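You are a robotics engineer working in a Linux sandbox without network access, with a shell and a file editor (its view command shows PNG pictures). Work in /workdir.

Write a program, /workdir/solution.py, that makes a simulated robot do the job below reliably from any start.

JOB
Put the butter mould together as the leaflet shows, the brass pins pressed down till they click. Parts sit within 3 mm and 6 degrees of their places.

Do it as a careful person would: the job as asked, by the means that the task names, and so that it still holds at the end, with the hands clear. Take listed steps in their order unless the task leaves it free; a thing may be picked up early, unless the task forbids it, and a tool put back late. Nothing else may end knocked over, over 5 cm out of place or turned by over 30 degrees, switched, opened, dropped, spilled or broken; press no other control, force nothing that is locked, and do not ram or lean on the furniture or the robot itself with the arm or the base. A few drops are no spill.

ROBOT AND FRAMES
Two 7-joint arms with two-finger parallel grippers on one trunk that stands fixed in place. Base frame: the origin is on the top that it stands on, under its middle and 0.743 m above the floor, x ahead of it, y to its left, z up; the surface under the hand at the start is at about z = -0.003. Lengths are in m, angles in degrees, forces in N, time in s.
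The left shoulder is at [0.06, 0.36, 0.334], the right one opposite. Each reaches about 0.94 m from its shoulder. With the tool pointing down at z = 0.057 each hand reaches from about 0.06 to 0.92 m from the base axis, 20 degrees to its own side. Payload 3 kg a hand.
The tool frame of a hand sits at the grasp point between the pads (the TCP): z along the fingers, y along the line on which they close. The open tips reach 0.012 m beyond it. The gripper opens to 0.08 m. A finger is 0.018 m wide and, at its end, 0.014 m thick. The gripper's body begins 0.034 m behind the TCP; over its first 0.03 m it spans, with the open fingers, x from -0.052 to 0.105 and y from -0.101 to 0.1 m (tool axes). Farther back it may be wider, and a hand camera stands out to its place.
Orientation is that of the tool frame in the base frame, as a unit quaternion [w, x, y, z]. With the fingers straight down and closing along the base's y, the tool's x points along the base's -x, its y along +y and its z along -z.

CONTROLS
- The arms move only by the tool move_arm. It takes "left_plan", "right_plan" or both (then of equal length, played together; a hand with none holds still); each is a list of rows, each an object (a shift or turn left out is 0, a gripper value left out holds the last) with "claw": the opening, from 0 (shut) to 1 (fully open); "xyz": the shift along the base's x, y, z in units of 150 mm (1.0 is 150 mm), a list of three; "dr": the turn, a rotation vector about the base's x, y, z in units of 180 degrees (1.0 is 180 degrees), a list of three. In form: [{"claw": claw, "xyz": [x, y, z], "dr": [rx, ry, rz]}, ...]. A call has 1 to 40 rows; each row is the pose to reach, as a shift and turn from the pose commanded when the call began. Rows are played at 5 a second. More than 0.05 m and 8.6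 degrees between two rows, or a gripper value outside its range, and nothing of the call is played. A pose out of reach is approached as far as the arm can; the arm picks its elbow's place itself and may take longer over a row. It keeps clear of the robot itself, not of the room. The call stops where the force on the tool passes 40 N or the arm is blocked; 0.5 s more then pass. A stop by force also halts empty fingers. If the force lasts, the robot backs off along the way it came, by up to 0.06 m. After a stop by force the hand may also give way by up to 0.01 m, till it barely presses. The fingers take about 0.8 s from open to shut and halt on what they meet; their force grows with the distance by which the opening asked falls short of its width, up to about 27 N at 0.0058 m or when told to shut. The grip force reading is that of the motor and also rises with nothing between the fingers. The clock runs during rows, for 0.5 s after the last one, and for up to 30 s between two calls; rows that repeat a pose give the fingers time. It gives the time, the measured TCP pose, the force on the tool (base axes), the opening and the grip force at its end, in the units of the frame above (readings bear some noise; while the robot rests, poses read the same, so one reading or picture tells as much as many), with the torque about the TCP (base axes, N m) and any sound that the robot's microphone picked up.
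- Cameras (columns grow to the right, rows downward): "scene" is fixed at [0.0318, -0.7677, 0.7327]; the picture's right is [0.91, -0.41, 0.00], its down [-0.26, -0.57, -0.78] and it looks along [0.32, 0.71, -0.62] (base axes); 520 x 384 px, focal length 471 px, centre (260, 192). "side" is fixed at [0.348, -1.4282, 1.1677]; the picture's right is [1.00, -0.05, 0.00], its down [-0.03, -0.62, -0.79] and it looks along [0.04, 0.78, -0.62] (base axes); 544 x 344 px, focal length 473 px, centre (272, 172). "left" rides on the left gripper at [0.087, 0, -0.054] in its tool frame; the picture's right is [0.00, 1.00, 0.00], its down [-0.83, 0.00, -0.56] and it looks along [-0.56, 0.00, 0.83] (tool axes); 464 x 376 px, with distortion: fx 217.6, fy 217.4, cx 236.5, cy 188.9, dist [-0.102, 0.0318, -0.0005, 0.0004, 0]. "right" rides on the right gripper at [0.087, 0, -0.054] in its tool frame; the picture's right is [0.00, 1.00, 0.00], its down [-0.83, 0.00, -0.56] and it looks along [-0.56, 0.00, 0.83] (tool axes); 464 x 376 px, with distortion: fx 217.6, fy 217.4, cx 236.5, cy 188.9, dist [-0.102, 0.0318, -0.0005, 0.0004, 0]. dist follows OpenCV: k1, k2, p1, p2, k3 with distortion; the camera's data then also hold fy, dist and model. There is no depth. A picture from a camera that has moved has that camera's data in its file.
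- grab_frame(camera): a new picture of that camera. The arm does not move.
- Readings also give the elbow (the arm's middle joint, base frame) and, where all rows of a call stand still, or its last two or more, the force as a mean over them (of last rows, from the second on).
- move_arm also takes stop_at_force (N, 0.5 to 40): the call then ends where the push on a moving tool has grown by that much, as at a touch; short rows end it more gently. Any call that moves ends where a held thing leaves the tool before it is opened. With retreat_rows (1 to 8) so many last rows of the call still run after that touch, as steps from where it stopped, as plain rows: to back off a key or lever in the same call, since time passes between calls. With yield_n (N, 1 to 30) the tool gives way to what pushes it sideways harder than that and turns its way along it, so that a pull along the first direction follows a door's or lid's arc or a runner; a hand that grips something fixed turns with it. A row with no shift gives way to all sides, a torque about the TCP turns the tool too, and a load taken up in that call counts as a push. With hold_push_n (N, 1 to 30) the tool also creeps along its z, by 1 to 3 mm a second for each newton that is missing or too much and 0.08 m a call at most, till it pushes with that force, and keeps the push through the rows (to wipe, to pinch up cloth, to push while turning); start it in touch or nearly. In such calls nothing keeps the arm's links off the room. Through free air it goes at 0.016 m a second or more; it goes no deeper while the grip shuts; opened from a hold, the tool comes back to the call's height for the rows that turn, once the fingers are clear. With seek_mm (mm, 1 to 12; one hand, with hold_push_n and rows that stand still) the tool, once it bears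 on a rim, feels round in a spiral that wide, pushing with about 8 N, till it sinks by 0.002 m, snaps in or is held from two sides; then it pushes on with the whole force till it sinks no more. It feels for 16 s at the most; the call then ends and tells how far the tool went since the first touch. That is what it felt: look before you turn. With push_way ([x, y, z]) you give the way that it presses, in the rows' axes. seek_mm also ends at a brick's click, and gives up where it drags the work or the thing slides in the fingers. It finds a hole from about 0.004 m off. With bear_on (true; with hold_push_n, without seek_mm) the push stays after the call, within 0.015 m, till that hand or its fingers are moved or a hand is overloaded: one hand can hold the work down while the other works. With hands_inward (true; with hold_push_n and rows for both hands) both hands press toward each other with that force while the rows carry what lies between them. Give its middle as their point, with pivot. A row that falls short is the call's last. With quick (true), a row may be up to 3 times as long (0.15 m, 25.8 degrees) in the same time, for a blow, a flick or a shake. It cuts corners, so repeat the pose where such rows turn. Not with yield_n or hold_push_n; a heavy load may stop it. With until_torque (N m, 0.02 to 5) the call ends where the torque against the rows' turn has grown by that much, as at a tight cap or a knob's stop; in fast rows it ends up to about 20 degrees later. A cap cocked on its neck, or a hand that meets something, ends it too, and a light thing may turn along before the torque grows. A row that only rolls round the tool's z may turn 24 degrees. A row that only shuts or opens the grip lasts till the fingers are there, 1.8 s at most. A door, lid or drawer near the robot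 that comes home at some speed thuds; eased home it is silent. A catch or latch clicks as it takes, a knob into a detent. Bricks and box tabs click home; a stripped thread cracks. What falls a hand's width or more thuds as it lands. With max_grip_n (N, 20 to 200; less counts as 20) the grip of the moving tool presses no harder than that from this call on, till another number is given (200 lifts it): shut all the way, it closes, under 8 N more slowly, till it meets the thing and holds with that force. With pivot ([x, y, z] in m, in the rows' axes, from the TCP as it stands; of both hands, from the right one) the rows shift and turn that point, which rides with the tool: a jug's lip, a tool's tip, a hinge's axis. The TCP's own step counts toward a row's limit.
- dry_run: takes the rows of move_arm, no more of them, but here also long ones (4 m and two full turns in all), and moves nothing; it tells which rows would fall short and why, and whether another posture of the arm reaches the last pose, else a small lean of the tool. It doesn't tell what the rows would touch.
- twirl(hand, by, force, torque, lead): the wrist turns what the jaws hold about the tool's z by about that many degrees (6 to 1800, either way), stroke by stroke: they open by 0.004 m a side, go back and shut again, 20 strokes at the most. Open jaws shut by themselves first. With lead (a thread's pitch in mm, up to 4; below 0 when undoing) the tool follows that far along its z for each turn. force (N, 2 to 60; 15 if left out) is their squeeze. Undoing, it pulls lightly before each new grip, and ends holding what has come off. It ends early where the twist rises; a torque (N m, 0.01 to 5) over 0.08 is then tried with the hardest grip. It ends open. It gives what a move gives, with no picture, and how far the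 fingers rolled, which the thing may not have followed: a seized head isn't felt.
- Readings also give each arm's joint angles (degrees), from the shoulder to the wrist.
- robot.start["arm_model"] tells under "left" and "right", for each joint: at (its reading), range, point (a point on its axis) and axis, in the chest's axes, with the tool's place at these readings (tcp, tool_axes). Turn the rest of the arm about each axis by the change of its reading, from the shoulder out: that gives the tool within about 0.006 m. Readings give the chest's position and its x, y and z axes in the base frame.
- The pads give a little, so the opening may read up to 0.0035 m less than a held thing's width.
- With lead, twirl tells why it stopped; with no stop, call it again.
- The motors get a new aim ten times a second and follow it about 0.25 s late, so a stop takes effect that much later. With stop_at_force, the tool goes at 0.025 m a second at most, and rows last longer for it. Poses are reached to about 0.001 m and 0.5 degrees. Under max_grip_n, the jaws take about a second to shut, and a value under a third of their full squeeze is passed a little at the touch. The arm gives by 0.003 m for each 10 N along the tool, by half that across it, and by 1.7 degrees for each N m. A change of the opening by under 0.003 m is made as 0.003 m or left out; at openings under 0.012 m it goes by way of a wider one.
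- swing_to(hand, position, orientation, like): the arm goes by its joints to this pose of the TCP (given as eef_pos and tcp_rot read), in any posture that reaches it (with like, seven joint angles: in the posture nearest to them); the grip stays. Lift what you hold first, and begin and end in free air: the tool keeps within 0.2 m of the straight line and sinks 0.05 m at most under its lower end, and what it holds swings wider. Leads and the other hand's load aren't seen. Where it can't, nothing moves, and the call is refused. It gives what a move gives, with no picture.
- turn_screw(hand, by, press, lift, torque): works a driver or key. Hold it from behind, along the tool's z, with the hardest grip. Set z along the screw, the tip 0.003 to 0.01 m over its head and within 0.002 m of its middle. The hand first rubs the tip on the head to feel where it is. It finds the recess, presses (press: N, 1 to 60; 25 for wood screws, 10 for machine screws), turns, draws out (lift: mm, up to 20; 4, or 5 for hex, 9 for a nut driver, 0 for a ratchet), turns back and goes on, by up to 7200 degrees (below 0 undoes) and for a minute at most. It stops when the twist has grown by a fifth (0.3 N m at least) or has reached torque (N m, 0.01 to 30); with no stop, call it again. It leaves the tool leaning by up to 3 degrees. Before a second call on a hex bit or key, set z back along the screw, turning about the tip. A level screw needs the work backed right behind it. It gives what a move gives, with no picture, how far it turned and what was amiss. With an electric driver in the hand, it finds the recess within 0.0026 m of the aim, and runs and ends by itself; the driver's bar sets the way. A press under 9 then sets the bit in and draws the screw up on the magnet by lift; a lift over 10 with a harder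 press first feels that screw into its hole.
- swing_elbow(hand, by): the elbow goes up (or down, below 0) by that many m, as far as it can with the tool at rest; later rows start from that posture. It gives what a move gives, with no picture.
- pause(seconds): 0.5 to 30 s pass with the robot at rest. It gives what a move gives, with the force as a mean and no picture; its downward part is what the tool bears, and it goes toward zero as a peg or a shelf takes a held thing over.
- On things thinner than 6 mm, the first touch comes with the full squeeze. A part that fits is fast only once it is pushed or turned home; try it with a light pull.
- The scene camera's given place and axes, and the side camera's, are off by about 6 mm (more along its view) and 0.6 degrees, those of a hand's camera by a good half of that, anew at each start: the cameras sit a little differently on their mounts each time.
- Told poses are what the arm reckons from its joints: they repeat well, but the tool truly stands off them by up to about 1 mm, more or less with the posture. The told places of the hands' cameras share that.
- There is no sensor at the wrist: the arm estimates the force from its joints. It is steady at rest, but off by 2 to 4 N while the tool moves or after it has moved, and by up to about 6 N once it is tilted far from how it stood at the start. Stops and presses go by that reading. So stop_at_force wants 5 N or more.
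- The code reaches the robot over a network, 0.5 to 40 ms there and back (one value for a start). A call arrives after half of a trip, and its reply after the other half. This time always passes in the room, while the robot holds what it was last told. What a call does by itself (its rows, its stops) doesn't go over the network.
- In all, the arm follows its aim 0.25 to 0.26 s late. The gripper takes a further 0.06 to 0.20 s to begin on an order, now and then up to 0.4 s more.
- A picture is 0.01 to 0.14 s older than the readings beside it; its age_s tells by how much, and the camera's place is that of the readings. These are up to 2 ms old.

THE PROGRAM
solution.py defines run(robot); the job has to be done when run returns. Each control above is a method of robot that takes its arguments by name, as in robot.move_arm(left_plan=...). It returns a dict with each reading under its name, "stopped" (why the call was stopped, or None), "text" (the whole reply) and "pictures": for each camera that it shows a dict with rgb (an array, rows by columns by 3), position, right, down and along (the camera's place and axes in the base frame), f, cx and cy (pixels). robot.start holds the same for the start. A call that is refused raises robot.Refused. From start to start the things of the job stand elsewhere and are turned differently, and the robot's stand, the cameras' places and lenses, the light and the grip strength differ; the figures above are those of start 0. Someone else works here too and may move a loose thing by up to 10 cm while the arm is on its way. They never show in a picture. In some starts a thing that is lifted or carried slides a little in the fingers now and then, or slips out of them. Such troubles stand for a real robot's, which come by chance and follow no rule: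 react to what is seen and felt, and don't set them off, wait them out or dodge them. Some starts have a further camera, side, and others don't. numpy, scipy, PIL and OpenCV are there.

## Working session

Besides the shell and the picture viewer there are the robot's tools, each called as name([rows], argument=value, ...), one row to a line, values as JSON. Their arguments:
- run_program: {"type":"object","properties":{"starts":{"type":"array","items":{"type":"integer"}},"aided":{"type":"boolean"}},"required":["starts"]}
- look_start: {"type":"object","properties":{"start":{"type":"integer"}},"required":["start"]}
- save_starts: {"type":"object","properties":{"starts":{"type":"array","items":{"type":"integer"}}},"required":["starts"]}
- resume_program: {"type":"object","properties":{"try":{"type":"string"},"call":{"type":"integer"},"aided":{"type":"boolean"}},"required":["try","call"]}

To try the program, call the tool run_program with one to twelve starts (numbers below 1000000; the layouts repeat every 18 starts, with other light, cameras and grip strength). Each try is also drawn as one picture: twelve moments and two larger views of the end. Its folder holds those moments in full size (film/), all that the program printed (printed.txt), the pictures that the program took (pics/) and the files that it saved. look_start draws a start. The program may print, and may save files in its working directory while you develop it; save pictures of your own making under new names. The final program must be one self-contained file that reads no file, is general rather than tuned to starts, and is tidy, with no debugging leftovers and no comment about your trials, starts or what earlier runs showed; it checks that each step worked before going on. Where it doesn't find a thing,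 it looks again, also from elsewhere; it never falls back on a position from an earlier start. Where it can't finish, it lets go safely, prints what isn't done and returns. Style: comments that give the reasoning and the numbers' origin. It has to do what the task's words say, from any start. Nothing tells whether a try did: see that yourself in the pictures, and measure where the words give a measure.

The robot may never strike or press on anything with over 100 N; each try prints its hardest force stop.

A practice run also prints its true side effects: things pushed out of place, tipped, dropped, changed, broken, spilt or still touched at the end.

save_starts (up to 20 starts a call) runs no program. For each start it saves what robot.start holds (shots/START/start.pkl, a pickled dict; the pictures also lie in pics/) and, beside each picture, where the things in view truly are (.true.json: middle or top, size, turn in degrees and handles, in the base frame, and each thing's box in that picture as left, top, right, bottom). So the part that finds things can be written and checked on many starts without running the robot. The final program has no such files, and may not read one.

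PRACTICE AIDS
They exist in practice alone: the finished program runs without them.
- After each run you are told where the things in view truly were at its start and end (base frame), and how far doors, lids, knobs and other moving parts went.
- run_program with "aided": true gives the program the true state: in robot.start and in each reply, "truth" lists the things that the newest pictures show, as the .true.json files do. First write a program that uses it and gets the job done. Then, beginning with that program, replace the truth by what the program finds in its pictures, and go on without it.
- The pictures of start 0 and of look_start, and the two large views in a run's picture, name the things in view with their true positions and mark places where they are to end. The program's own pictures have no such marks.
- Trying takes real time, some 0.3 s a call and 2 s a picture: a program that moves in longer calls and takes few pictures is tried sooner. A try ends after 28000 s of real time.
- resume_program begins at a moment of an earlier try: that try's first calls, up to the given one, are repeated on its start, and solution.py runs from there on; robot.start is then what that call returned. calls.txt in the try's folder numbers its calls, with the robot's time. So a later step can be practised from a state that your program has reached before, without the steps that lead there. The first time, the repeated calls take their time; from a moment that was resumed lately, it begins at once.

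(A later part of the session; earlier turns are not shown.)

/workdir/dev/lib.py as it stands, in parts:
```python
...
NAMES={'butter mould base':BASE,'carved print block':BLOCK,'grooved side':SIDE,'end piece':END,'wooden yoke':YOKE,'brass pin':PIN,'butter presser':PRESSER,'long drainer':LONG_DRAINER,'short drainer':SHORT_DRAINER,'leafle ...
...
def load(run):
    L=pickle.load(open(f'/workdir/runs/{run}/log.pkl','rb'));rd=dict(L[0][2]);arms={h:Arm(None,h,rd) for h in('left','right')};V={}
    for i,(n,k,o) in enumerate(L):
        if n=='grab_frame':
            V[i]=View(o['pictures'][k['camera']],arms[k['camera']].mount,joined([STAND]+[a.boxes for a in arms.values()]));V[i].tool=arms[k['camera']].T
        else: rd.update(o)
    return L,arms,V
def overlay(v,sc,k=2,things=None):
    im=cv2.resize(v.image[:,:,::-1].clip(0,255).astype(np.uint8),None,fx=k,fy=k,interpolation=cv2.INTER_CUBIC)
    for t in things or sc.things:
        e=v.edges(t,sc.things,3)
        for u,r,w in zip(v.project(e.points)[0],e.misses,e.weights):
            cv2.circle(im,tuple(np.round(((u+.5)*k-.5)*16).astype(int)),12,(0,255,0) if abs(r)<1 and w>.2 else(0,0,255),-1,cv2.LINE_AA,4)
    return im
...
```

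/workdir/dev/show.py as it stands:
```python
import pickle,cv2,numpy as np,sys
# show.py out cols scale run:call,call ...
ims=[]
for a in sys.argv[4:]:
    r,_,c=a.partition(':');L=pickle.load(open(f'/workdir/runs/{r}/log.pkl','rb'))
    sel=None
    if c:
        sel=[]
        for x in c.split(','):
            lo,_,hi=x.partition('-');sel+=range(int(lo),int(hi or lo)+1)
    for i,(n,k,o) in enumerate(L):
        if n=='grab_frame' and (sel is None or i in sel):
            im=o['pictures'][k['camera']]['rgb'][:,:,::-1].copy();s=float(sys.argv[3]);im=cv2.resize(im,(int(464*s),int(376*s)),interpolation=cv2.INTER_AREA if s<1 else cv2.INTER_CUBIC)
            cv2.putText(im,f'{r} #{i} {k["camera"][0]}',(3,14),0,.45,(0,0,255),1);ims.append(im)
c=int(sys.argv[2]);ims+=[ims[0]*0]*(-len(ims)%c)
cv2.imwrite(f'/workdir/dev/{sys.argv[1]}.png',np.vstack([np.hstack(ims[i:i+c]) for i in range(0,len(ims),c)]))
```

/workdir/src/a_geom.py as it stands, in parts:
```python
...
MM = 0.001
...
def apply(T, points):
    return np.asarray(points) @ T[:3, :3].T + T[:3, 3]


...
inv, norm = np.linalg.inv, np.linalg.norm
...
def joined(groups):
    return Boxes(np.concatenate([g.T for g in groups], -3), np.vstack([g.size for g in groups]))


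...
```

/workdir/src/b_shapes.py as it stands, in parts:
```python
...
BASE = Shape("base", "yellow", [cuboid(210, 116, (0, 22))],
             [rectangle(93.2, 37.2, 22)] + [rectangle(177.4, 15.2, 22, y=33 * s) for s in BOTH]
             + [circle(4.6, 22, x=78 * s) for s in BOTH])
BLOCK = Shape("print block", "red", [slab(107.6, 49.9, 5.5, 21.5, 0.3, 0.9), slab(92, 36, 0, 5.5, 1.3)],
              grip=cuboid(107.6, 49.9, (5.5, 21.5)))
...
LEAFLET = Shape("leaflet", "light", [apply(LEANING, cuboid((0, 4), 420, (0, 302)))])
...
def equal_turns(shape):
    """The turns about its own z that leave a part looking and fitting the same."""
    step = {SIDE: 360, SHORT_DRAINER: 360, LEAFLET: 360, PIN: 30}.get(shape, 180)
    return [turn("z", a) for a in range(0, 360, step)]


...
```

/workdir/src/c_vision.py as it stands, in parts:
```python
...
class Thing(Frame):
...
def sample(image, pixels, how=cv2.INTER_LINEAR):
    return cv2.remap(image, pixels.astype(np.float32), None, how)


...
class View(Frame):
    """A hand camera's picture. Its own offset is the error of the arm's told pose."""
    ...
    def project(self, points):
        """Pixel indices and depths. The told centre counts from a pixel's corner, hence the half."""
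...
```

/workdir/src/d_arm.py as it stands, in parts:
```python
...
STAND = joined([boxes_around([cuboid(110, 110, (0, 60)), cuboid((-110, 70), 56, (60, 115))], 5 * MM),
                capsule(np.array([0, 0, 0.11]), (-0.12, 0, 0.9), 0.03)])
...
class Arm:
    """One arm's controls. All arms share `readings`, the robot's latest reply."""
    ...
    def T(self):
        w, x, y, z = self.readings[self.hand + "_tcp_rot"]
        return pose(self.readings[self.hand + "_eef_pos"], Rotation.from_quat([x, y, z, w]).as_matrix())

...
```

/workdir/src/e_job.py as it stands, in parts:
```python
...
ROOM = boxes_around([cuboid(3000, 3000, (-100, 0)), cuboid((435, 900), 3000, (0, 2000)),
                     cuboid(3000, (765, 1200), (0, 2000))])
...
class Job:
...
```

run_program(starts=[0], aided=true)

```text
start 0: the program ran to its end; ended at 529 s after 348 calls; force stops 0; side effects: none; picture: runs/010_start0/film.png
truly, at the start (base frame, m): butter mould base middle [0.228, -0.105, 0.008], turned -169.0 degrees; carved print block middle [0.417, -0.021, 0.007], turned -76.0 degrees; grooved side middle [0.235, 0.138, 0.037], turned 13.0 degrees; end piece middle [0.383, 0.354, 0.041], turned -104.0 degrees; wooden yoke middle [0.429, -0.15, 0.015], turned 63.0 degrees; grooved side middle [0.25, 0.073, 0.037], turned 13.0 degrees; end piece middle [0.369, 0.3, 0.041], turned -104.0 degrees; wooden yoke middle [0.634, -0.38, 0.015], turned -104.0 degrees; butter presser middle [0.363, -0.344, 0.037], turned -67.0 degrees; brass pin middle [0.47, 0.332, 0.055], turned -104.0 degrees; brass pin middle [0.456, 0.278, 0.055], turned -104.0 degrees; leaflet middle [0.649, 0.018, 0.129], turned -82.0 degrees; short drainer middle [0.415, 0.317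, 0.012], turned -104.0 degrees; long drainer middle [0.242, 0.105, 0.007], turned -77.0 degrees
truly, at the end (base frame, m): butter mould base middle [0.228, -0.105, 0.008], turned -169.0 degrees; carved print block middle [0.228, -0.105, 0.024], turned -169.0 degrees; grooved side middle [0.222, -0.073, 0.043], turned -169.0 degrees; end piece middle [0.287, -0.094, 0.047], turned 11.0 degrees; wooden yoke middle [0.151, -0.121, 0.073], turned 11.0 degrees; grooved side middle [0.234, -0.138, 0.043], turned 11.0 degrees; end piece middle [0.168, -0.117, 0.047], turned -169.0 degrees; wooden yoke middle [0.305, -0.091, 0.073], turned -169.0 degrees; butter presser middle [0.229, -0.106, 0.075], turned 11.0 degrees; brass pin middle [0.305, -0.091, 0.057], turned -139.0 degrees; brass pin middle [0.152, -0.121, 0.057], turned -169.0 degrees; long drainer middle [0.242, 0.105, 0.007], turned -77.0 degrees; leaflet middle [0.649, 0.018, 0.129], turned -82.0 degrees
done
cpu 88 calls 349 pics 64
```

View /workdir/runs/010_start0/film.png

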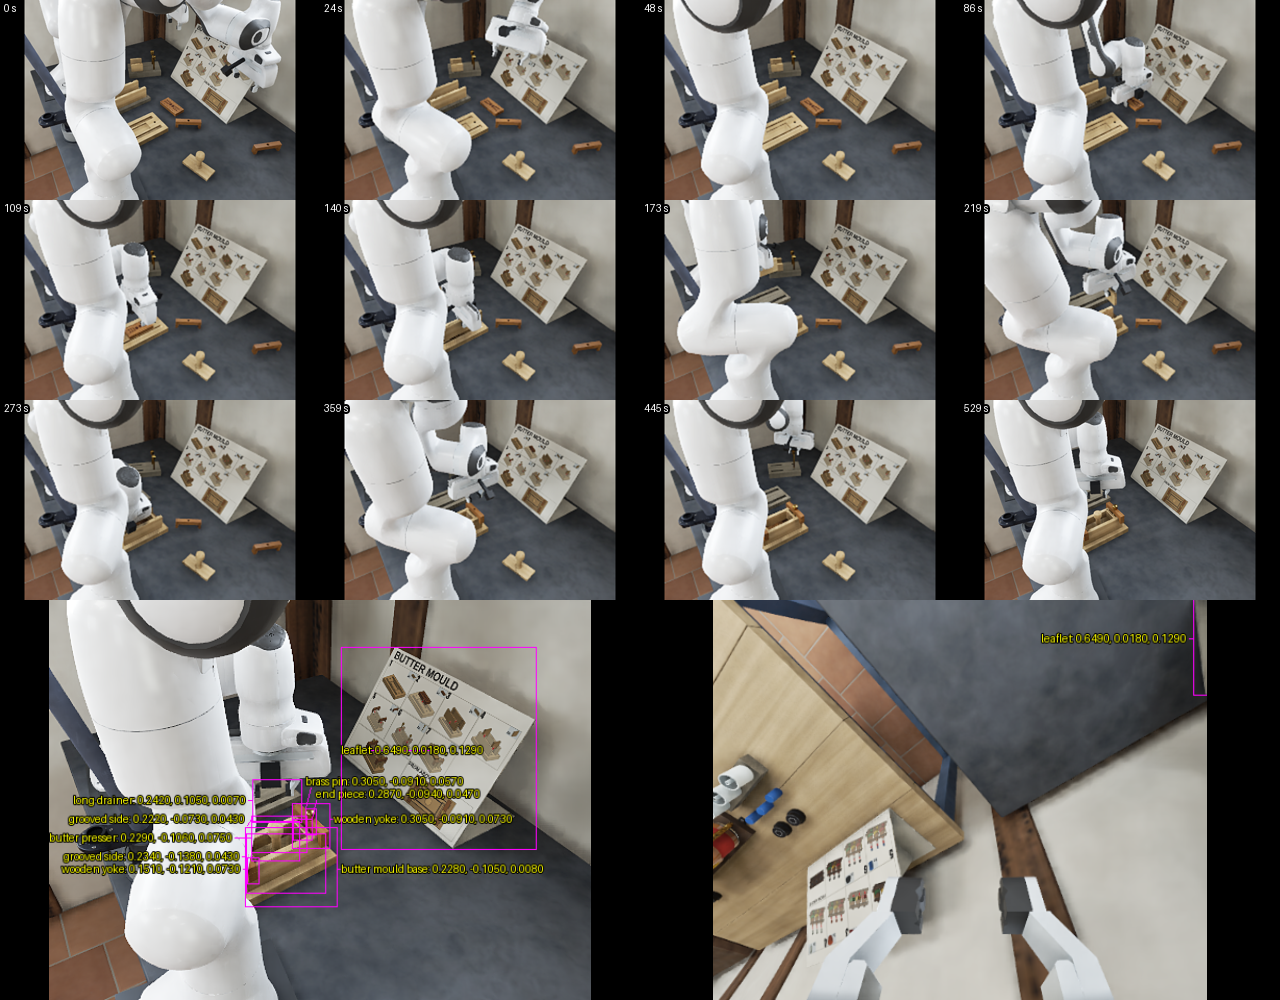

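```bash
cd /workdir; grep -v '^  #' runs/010_start0/notes.txt | grep -v 'track <base' | cut -c1-900 | awk 'NR<16 || !/aim|track/' | cut -c1-170; grep -i -E 'sound|click|OFF \[|REFUSED' runs/010_start0/notes.txt | cut -c1-260
```

```text
15> table 0.47 [0.353 -0.072 0 0 0 0.14]
15> discover <leaflet off[10.2 16.2 -6.2 0 -0.2 -0.1] err[-13.8 -3.3 -2.5 -0.1 0]> 0.35 [0.35 0.03 0.1 0.04 0.15 0.03 0.04 0.01]
29> table [0.351 -0.065 0 0 0 0.131]
29> discover <base off[0.8 1.6 -3.1 0 0 -2.3] err[4.6 -1 -0.1 0.2 0]> 0.91 [0.91 0.54 0.44 0.56 0.14 0.4 0.21 0.18]
44> discover <long off[1.9 5.8 0.3 -0 0 5] err[-0.9 1.2 -5.5 -0.5 0]> 0.78 [0.62 0.28 0.78 0.27 0.12 0.04 0.26 0.12]
44> discover <short off[1.9 -1 0.3 -0 -0 -3.2] err[-0.1 1.9 -5.7 0.3 0]> 0.82 [0.43 0.82 0.19 0.21 0.23 0.1 0.19 0.14]
44> discover <presser off[-2.3 6.9 -0 -0 0 -3] err[-1.6 3.1 -5.8 -0.5 0]> 0.77 [0.77 0.7 0.26 0.75 0.38 0.2 0.32 0.07]
44> discover <print off[2.1 4.6 0.2 0 -0 0.7] err[2 3.1 -5 0.2 0]> 0.81 [0.81 0.36 0.34 0.81 0.8 0 0.43 0.15]
44> discover <yoke off[0.2 1.9 0.2 -0 -0 1.7] err[0.5 -0.4 -5.7 0.2 0]> 0.72 [0.61 0.72 0.24 0.21 0.26 0.43 0.64 0.11]
44> discover <yoke off[16.7 -4.7 0 -0 0 26.8] err[-6.5 1.9 -5.9 0.3 0]> 0.64 [0.61 0.24 0 0.21 0.64 0.19 0.07 0.13]
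44> calibrated [0 -0 -3.55 -0 -0 -0] [1.89 0.42 -4.28 0.42 -0.18 -0.12] [1.93 -2.52 2.15 0.17 0.18 0.06] <base off[-3.6 3.1 -0.2 -0 -0 -2.4] err[0.1 -0 -0.7 0.1 0]> <long
44> plan left <print off[-0.6 2.1 0.2 -0 -0 0.6] err[-0.3 0.3 0.4 0.1 0]> 0.00 [-0 0 -0.02 0 0 3.142] False [0 0 0.017]
50> track <print off[-0.8 1.6 0.3 -0 -0 0.8] err[-0.5 -0.3 0.5 0.3 0]> 0.95 108
50> aim <print off[-0.8 1.6 0.3 -0 -0 0.8] err[-0.5 -0.3 0.5 0.3 0]> 0.95 108
54> track <print off[-0.8 1.9 0.3 -0 -0 0.7] err[-0.4 0 0.5 0.2 0]> 0.95 142
63> held <print off[0.6 -0 -0.5 0.2 0.6 0.1] err[-0.4 -0.4 -0.4 -0 0]> 0.78 0.78
66> held <print off[-15.7 -0.1 -0.4 0 0.9 0.1] err[-16.1 -2.9 -0.3 0.1 1]> 0.83 0.60
69> short 5.57 <print off[-15.7 -0.1 -0.4 0 0.9 0.1] err[-15.9 -2.5 0.1 -0 1]>
72> held <print off[0.8 -0.1 -0.5 0 1.6 0.1] err[-0.2 0.5 -0.5 0.1 1]> 0.92 0.71
75> short 0.16 <print off[0.8 -0.1 -0.5 0 1.6 0.1] err[0 -0.3 -0.3 0.1 0]>
79> seat <print off[-1.8 0 -2.6 -0.3 0.5 0.5] err[-2 -0.4 -2.9 0.6 0]> 0.80
80> plan left <grooved off[0.3 -0.2 0.3 -0.1 -0.3 -0] err[-0.1 -0.1 -0.6 -0.4 0]> 0.74 [-0 0 -0.052 0 0 0] False [0 -0.033 0.014]
96> held <grooved off[-0.6 -0.1 0.3 -0.1 -0.3 -0] err[0.4 0.3 -0.8 0.3 0]> 0.74 0.74
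99> held <grooved off[-0.5 -0 -0.1 -0 -0.4 -0] err[0.1 -0.1 -0.5 -0.2 0]> 0.80 0.80
102> short -0.20 <grooved off[-0.5 -0 -0.1 -0 -0.4 -0] err[0.4 -0.2 -0.7 -0.1 0]>
106> seat <grooved off[1.2 -0.1 -0.6 -0.2 -0.6 -0.3] err[0.7 -0 -1 -0.2 0]> 0.59
107> plan right <grooved off[0.3 -0.2 0.2 -0 -0.4 0] err[0.5 -0.1 -0.7 -0.4 0]> 1.14 [-0 0 -0.052 0 0 3.142] False [0 0.033 0.014]
126> held <grooved off[0.2 0.1 0.4 0.2 -0.2 -0.1] err[1 0.5 -1.1 0.3 0]> 0.75 0.74
129> held <grooved off[0.6 0.1 0.1 0.2 0 -0] err[0.3 0.2 -1.1 -0.2 0]> 0.73 0.56
132> short -0.86 <grooved off[0.6 0.1 0.1 0.2 0 -0] err[0.2 0.6 -0.9 0.3 0]>
136> seat <grooved off[0.9 0.3 -0.7 0.1 -0.6 0.1] err[1 0.8 -1.2 0.2 0]> 0.66
137> plan right <end off[0.2 -0.1 0.7 -0 0.3 0.1] err[-0.3 -0.8 0.2 0.2 0]> 0.52 [-0 0 -0.044 -0 0 -1.571] False [0.06 0 0.022]
153> held <end off[1.2 0.3 -0.1 0.1 -0.1 0.1] err[0.2 -0.1 -0.5 -0.1 1]> 0.75 0.74
156> held <end off[1.6 0.3 -0.3 0.1 0.2 0.1] err[0.5 0.1 0.7 0.1 0]> 0.78 0.77
159> short -0.19 <end off[1.6 0.3 -0.3 0.1 0.2 0.1] err[0.1 0.1 -0 -0.3 0]>
163> seat <end off[-0.1 1 1.1 -0.4 -0.1 -0.1] err[-0.2 0.5 1.1 -0 0]> 0.79
164> plan left <end off[0 -0 0.1 0.2 -0 -0.4] err[1.3 -0.8 -0.2 -0.4 0]> 0.77 [-0 0 -0.046 0.192 0.192 -1.562] False [-0.06 0 0.022]
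181> held <end off[1.4 0.1 -1.1 -0.1 0.8 0.1] err[0.1 0.4 0.4 -0 0]> 0.66 0.65
184> held <end off[0.7 0.2 -1.3 -0 -0.5 0.2] err[0 0.2 0.7 -0 1]> 0.76 0.68
187> short 1.61 <end off[0.7 0.2 -1.3 -0 -0.5 0.2] err[0.3 -0.1 0.6 0.2 0]>
191> seat <end off[-0.1 0 0.7 0.1 -0 0.1] err[0.7 -0.5 -0.2 0.2 0]> 0.82
192> plan left <yoke off[-0.5 2 -0.1 0 -0 1.5] err[-0.2 -0.3 -0.7 -0 0]> 0.00 [-0 0 -0.034 -0 0 -1.571] False [-0.078 0 0.058]
208> held <yoke off[-0.6 0.1 -0.2 -0.2 0.2 -0] err[0.3 0.8 0.2 0.3 1]> 0.82 0.81
211> held <yoke off[-0.7 0.1 0 -0.3 0.2 0] err[0.5 1.6 -0.4 0.1 1]> 0.91 0.91
214> short -0.34 <yoke off[-0.7 0.1 0 -0.3 0.2 0] err[0.4 0.6 -0.7 -0 0]>
218> seat <yoke off[0.3 0 -0.3 -0.2 0.2 0] err[0.6 0.5 -0.8 0.2 0]> 0.91
219> plan right <yoke off[22.6 -7.5 -0 -0 -0 26.5] err[-0.3 -0.1 -0.5 -0 0]> 1.09 [-0 0 -0.04 -0 0 -1.571] False [0.078 0 0.058]
237> held <yoke off[0.1 0.2 -0.3 0 0 -0.1] err[0.3 1 -0.2 0.3 0]> 0.95 0.94
240> held <yoke off[0 0.3 -0.1 -0 -0.3 -0.1] err[0.3 1.2 -0.3 0.3 0]> 0.93 0.93
243> short -0.63 <yoke off[0 0.3 -0.1 -0 -0.3 -0.1] err[0.3 1 -0.9 0.2 0]>
247> seat <yoke off[-0.3 -0.1 0.2 0.6 -0.2 0.1] err[0.2 0.3 0 0.2 0]> 0.91
248> plan left <brass off[0.1 -0.1 -0.2 -0.2 -0.1 0] err[0.4 -0.1 -0.3 -0 0]> 0.01 [-0 0 -0.1 -0 0 -2.618] False [0.078 0 0.008]
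266> held <brass off[-0.7 -0 -0 -0.1 -0.2 0] err[0.6 0.4 -0.2 0.1 1]> 0.64 0.63
269> held <brass off[-0.3 -0 -0.2 -0.1 -0.1 0.3] err[-0 0.2 0.6 -0.1 0]> 0.61 0.56
272> short 5.82 <brass off[-0.3 -0 -0.2 -0.1 -0.1 0.3] err[0.4 0.1 0.4 0.4 0]>
273> press 5.82
274> press 5.82
275> press 5.52
276> press 5.22
277> press 2.62
278> press 1.12
279> press 1.02
280> press 1.02
284> seat <brass off[0.2 -0.3 -0.2 0.5 0.3 -0] err[0.5 0.4 0.2 0.4 1]> 0.70
285> plan left <brass off[0 -0.1 -0.1 0.2 -0.1 0] err[0.5 0.1 -0.2 -0 0]> 0.01 [-0 0 -0.1 -0 0 -2.618] False [-0.078 0 0.008]
301> held <brass off[0.7 0.1 -2 -0 -0.1 -1.2] err[0.8 0.3 1.1 0.8 0]> 0.73 0.69
304> held <brass off[0 0.1 -2.2 -0.1 -0.4 0.3] err[1 0.4 0.7 -0.6 0]> 0.70 0.69
307> short 5.55 <brass off[0 0.1 -2.2 -0.1 -0.4 0.3] err[1.2 0.4 1.1 -0.1 0]>
308> press 5.55
309> press 5.45
310> press 5.35
311> press 4.65
312> press 1.05
313> press 0.95
314> press 0.95
315> press 0.75
319> seat <brass off[-0.1 0 0.1 0.3 -0.1 -0] err[-0.4 0.2 0.2 -0 1]> 0.60
320> plan left <presser off[-1.5 4.2 0.4 -0 -0 -3] err[-0.6 0.6 -0.2 -0.5 0]> 0.36 [-0 0 -0.068 -0 0 -1.047] False [0 0 0.038]
337> held <presser off[0 0.1 0.3 -0.3 -1.2 -0] err[0.2 0.5 -0.8 -0.1 0]> 0.83 0.83
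340> held <presser off[0.1 -0.2 -0.2 -0.1 -1 -0] err[-0.1 0.7 0.3 -0.1 1]> 0.81 0.81
343> short -0.35 <presser off[0.1 -0.2 -0.2 -0.1 -1 -0] err[-0.5 0.3 -0.3 0.1 0]>
347> seat <presser off[0.6 -0.2 -0.4 0.2 -0.5 0.2] err[-0.2 0.4 -0.4 0.2 0]> 0.76
  #16 swin l 18.40 [577.2 547.3 450.3] [-8 -2 -12 104 -0 78 1] [0.9 -2.1 2.1] 80.00   OFF [-20 -2 0 104 0 78 0]
  #23 swin r 27.60 [480.6 -713.2 450] [-27 -3 -13 104 -0 78 0] [0.1 -2.3 0] 80.00   OFF [-40 -2 0 104 0 78 -0]
  #109 swin l 155.10 [576.8 547.1 450] [-6 -2 -14 104 -1 79 1] [1.6 -0.8 1.6] 30.00   OFF [-20 -2 0 104 0 78 0]
  #264 swin l 393.90 [303.9 -90.6 224.8] [48 2 13 133 -0 45 73] [2 -2.4 0.2] 19.90   OFF [61 2 1 133 0 45 73]
```

```bash
cd /workdir; grep -E '^  #(6[7-9]|7[0-6]|27[0-9]|28[01]|30[6-9]|31[0-6]) ' runs/010_start0/notes.txt | cut -c1-260; cd dev; python - <<'E'
import pickle
L=pickle.load(open('../runs/010_start0/log.pkl','rb'))
print(set(k for n,a,o in L for k in o));print(L[277][2]['text'])
print([(i,o['sound']) for i,(n,a,o) in enumerate(L) if 'sound' in o])
E
grep -i -E 'click|sound' ../runs/010_start0/calls.txt | head; python show.py a 4 1 010_start0:63,66,79,99,156,211,269,284,304,319,340,347
```

```text
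  #67 move l 97.30 [242.8 -102 43.3] [68 25 0 136 3 19 -103] [1.8 -1.4 1.6] 49.60   
  #68 move l 98.00 [243.3 -101.9 44.3] [68 24 1 136 3 19 -103] [1.4 -1.6 1] 49.60   
  #69 move l 99.60 [243.8 -102.6 37.3] [68 26 0 136 2 18 -103] [1.6 -0.5 1.5] 49.60 stopped in row 5 (left hand): the force on the tool changed by as much as was asked; the commanded pose now lies on the row's line, as far along as the tool got stopped in row 
  #70 move l 100.30 [243.4 -101.5 43.9] [68 24 0 137 2 19 -102] [0.8 -1.7 1] 49.60   
  #73 move l 103.00 [227.8 -105.4 44.2] [69 24 1 137 2 20 -101] [0.3 -1.1 1.5] 49.60   
  #74 move l 103.80 [227.4 -105.4 43.8] [68 24 2 137 3 19 -102] [-0.3 -1.4 1.2] 49.60   
  #75 move l 105.60 [227.8 -105.4 31.9] [68 26 2 136 3 17 -102] [2.1 -1.4 1.7] 49.60 stopped in row 5 (left hand): the force on the tool changed by as much as was asked; the commanded pose now lies on the row's line, as far along as the tool got stopped in row
  #76 move l 106.50 [227.8 -105.3 31.8] [68 26 2 136 3 17 -102] [2.1 -1.1 1.6] 65.50   
  #270 move l 400.10 [305.6 -89.6 195.5] [48 6 13 134 -2 40 74] [0.2 -2.3 0.5] 19.90   
  #271 move l 400.80 [305 -90.1 196.4] [48 6 13 134 -2 41 74] [0.5 -1 0.4] 19.90   
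  #272 move l 407.60 [305.4 -89.9 109.4] [49 17 12 135 -6 29 78] [1.7 -2.8 -1.2] 19.90 stopped in row 32 (left hand): the force on the tool changed by as much as was asked; the commanded pose now lies on the row's line, as far along as the tool got stopped in 
  #273 move l 408.80 [305 -89.9 109.4] [50 17 11 135 -7 29 78] [-0.1 -1.4 4.7] 19.90   
  #274 move l 409.90 [305.1 -90.1 109.4] [50 17 11 135 -7 29 78] [-0.1 -0.7 9] 19.90   
  #275 move l 411.00 [305.8 -90.3 109.1] [49 17 11 135 -7 29 78] [0.4 -1.6 13] 19.90   
  #276 move l 412.10 [305.4 -90.4 108.8] [50 17 11 135 -7 29 78] [0.6 -1.1 14.6] 19.90   
  #277 move l 413.20 [305.6 -90.7 106.2] [50 17 11 135 -7 28 78] [1.3 -0.3 12.4] 19.90   
  #278 move l 414.30 [305.6 -90.5 104.7] [50 17 11 135 -7 28 78] [0.5 0.1 14.3] 19.90  heard: snap 
  #279 move l 415.40 [305.8 -90.8 104.6] [50 18 11 135 -7 28 78] [0 1.4 19.4] 19.90   
  #280 move l 416.50 [306.3 -91.6 104.6] [50 18 11 135 -7 28 78] [0.5 2.2 24] 19.90   
  #281 move l 418.40 [306.3 -91.5 104.6] [50 18 11 134 -7 28 78] [1.4 -0.7 2.4] 35.90   
  #306 move l 456.60 [152.9 -120.7 194.6] [75 2 4 138 0 40 60] [1 -0.9 1.8] 19.90   
  #307 move l 463.50 [152.6 -121 108.1] [79 14 0 139 -0 27 60] [0.8 -1.6 -1.4] 19.90 stopped in row 32 (left hand): the force on the tool changed by as much as was asked; the commanded pose now lies on the row's line, as far along as the tool got stopped in ro
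  #308 move l 464.60 [152.8 -120.9 108.1] [79 14 0 139 0 27 60] [1.4 -0.7 3.4] 19.90   
  #309 move l 465.70 [153 -120.9 108] [79 14 0 139 0 27 60] [0.6 -0.6 7.7] 19.90   
  #310 move l 466.80 [153 -121.2 107.9] [79 14 0 139 0 27 60] [0.5 -0.1 12] 19.90   
  #311 move l 467.90 [153.1 -121.3 107.2] [78 14 0 139 0 27 60] [-0.5 0.2 14] 19.90   
  #312 move l 469.00 [153.2 -121.3 103.6] [78 15 0 139 0 27 60] [0.2 -0.9 11.8] 19.90  heard: snap 
  #313 move l 470.10 [153 -121.3 103.5] [79 15 0 139 -0 26 60] [0.8 -0.4 15] 19.90   
  #314 move l 471.20 [153 -121.5 103.5] [79 15 0 139 -0 27 60] [0.8 1.1 19.7] 19.90   
  #315 move l 472.30 [152.8 -122.3 103.3] [79 15 0 139 -0 27 60] [0.4 1.9 24] 19.90   
  #316 move l 474.10 [152.8 -122 103.3] [79 15 0 139 -0 27 60] [1.6 -2.1 1.5] 35.90   
{'pictures', 'right_joint angles', 'stopped in row 32 (left hand)', 'left_wrist_force', "left joints allow a turn about the tool's z of", 'left_tcp_rot', 'right_elbow', 'left_gripper_width', 'time', 'stopped in row 21 (left hand)', 'left_eef_pos', 'stopped in row 11 (right hand)', 'right_eef_pos', 'right_gripper_width', 'chest axes', 'stopped in row 22 (right hand)', 'text', 'right_wrist_torque', 'stopped in row 17 (left hand)', 'truth', 'heard', "right joints allow a turn about the tool's z of", 'right_tcp_rot', 'left_joint angles', 'taken', 'arm_model', 'left_wrist_torque', 'right_mean force', 'right_wrist_force', 'left_grasp_force', 'left_mean force', 'chest position', 'stopped', 'left_elbow', 'stopped in row 11 (left hand)', 'right_grasp_force', 'stopped in row 5 (left hand)'}
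time: 413.2
left_eef_pos: [0.3056, -0.0907, 0.1062]
left_tcp_rot: [0.001, -0.102, 0.995, -0.001]
left_wrist_force: [1.3, -0.3, 12.4]
left_wrist_torque: [0.37, 0.46, 0.15]
left_gripper_width: 0.0199
left_grasp_force: 26.9
left_joint angles: [49.6, 17.2, 11.1, 134.8, -7.1, 28.3, 78.2]
left_elbow: [0.1591, 0.2189, 0.6121]
right_eef_pos: [0.537, -0.6345, 0.4499]
right_tcp_rot: [-0.001, 0.259, 0.966, -0.001]
right_wrist_force: [-1.9, -0.8, 0.3]
right_wrist_torque: [0.22, -0.26, 0.01]
right_gripper_width: 0.0333
right_grasp_force: 0.0
right_joint angles: [-25.3, -2.3, -4.5, 103.8, -0.3, 78.5, 0.2]
right_elbow: [0.1201, -0.3959, 0.6531]
left joints allow a turn about the tool's z of: [320.0, -80.0]
chest position: [-0.0001, 0.0, 0.3339]
chest axes: [[1.0, 0.0, 0.0001], [0.0, 1.0, 0.0], [-0.0001, 0.0, 1.0]]
[]
```

View /workdir/dev/a.png

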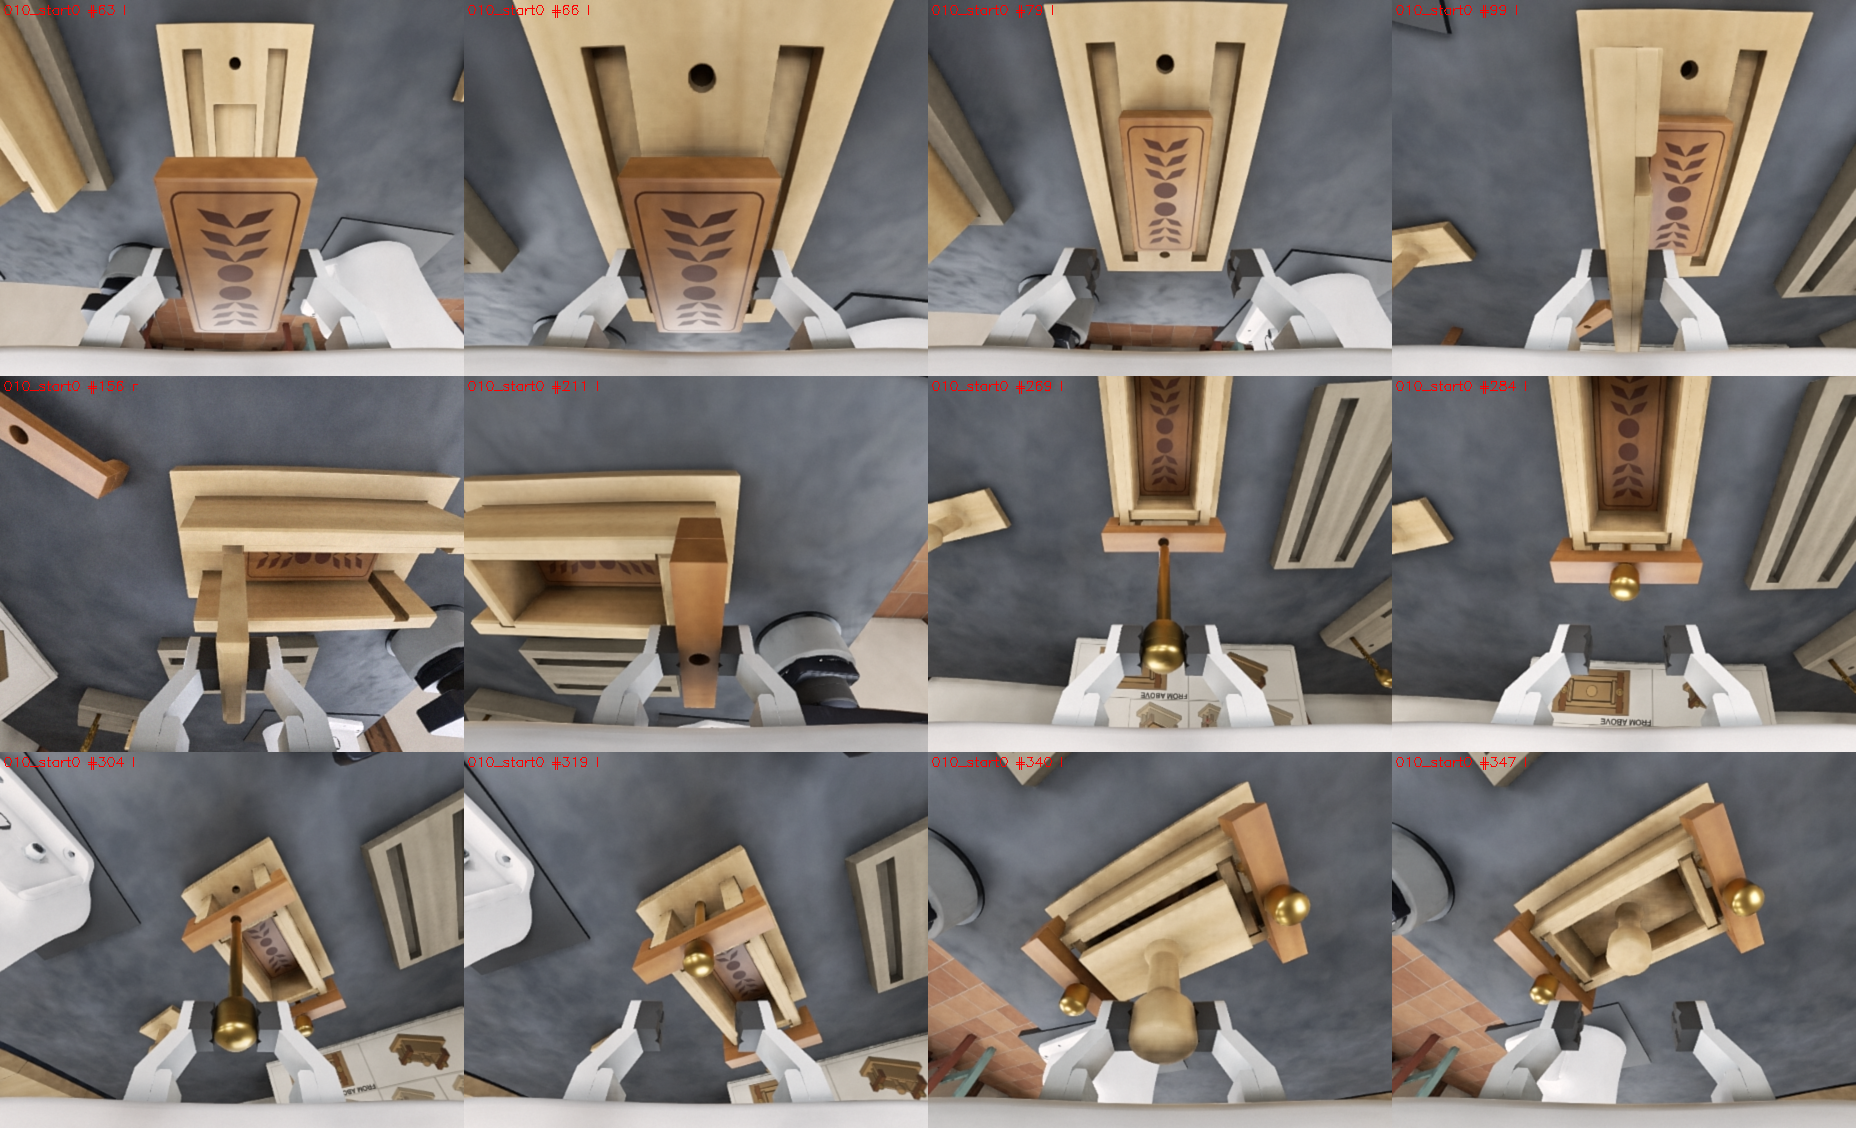

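```bash
cd /workdir/dev; cat >> lib.py <<'E'
BYNAME={s.name:s for s in NAMES.values()}
class Fake:
    def __init__(s,st):s.start=st;s.Refused=KeyError
@functools.cache
def logs(run): return pickle.load(open(f'/workdir/runs/{run}/log.pkl','rb')),pickle.load(open(f'/workdir/runs/{run}/state.pkl','rb'))
def mkview(run,j,i):
    L,S=logs(run);rd=dict(L[0][2])
    for n,k,o in L[:i]:rd.update(o)
    h=L[i][1]['camera']
    return View(L[i][2]['pictures'][h],getattr(j,h).mount,joined([STAND]+[Arm(None,a,rd).boxes for a in('left','right')]))
def restore(run,i):
    """job as it stood after working on picture i; that view; its arm"""
    L,S=logs(run);rd=dict(L[0][2])
    for n,k,o in L[:i]:rd.update(o)
    j=Job(Fake(rd));st=S[i];sc=j.scene;sc.table.rest,sc.table.offset=st['table'];j.room=ROOM
    for a in j.arms:a.mount.offset=st['mounts'][a.hand]
    sc.things=[Thing(BYNAME[t[0]],None,t[2],t[4]) for t in st['things']]
    for th,t in zip(sc.things,st['things']):
        th.parent=sc.table if t[1]=='table' else getattr(j,t[1]) if isinstance(t[1],str) else sc.things[t[1]];th.offset=t[3]
        if t[5]:j.seated.append(th)
        if th.shape is BASE:j.base=th
    return j,mkview(run,j,i),getattr(j,L[i][1]['camera'])
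def err(x,run,i):
    L,S=logs(run);tr=L[i][2].get('truth',[])
    c=apply(x.T,(x.shape.corners.min(0)+x.shape.corners.max(0))/2);yaw=np.degrees(np.arctan2(x.T[1,0],x.T[0,0]));per=360/len(equal_turns(x.shape))
    e=[np.r_[(c-t['centre'])*1e3,(yaw-t['yaw']-90*(x.shape is LEAFLET)+per/2)%per-per/2,np.degrees(np.arccos(min(1,x.T[2,2])))-t['tilt']] for t in tr if NAMES.get(t['name']) is x.shape]
    return min(e,key=lambda v:norm(v[:3])).round(1) if e else np.full(5,np.nan)
E
python - <<'E'
from lib import *
ims=[]
for i in(54,63):
    j,v,a=restore('010_start0',i);b=[t for t in j.scene.things if t.shape is BLOCK][0]
    g=np.dstack(np.meshgrid(np.arange(-480,480)/8,np.arange(-240,240)/8,21.5))*MM
    im=sample(v.image,v.project(apply(b.T,g))[0],cv2.INTER_CUBIC)[:,:,::-1].astype(np.uint8).copy()
    for x in range(0,960,80):im[::6,x]=(255,0,0)
    for y in range(0,480,80):im[y,::6]=(255,0,0)
    ims.append(im)
for i in(63,79,99,106):
    j,v,a=restore('010_start0',i);ims.append(cv2.resize(overlay(v,j.scene),(960,778)))
cv2.imwrite('a.png',np.vstack([np.hstack(ims[i:i+2]) for i in(0,2,4)]))
E
```

```text
(no output)
```

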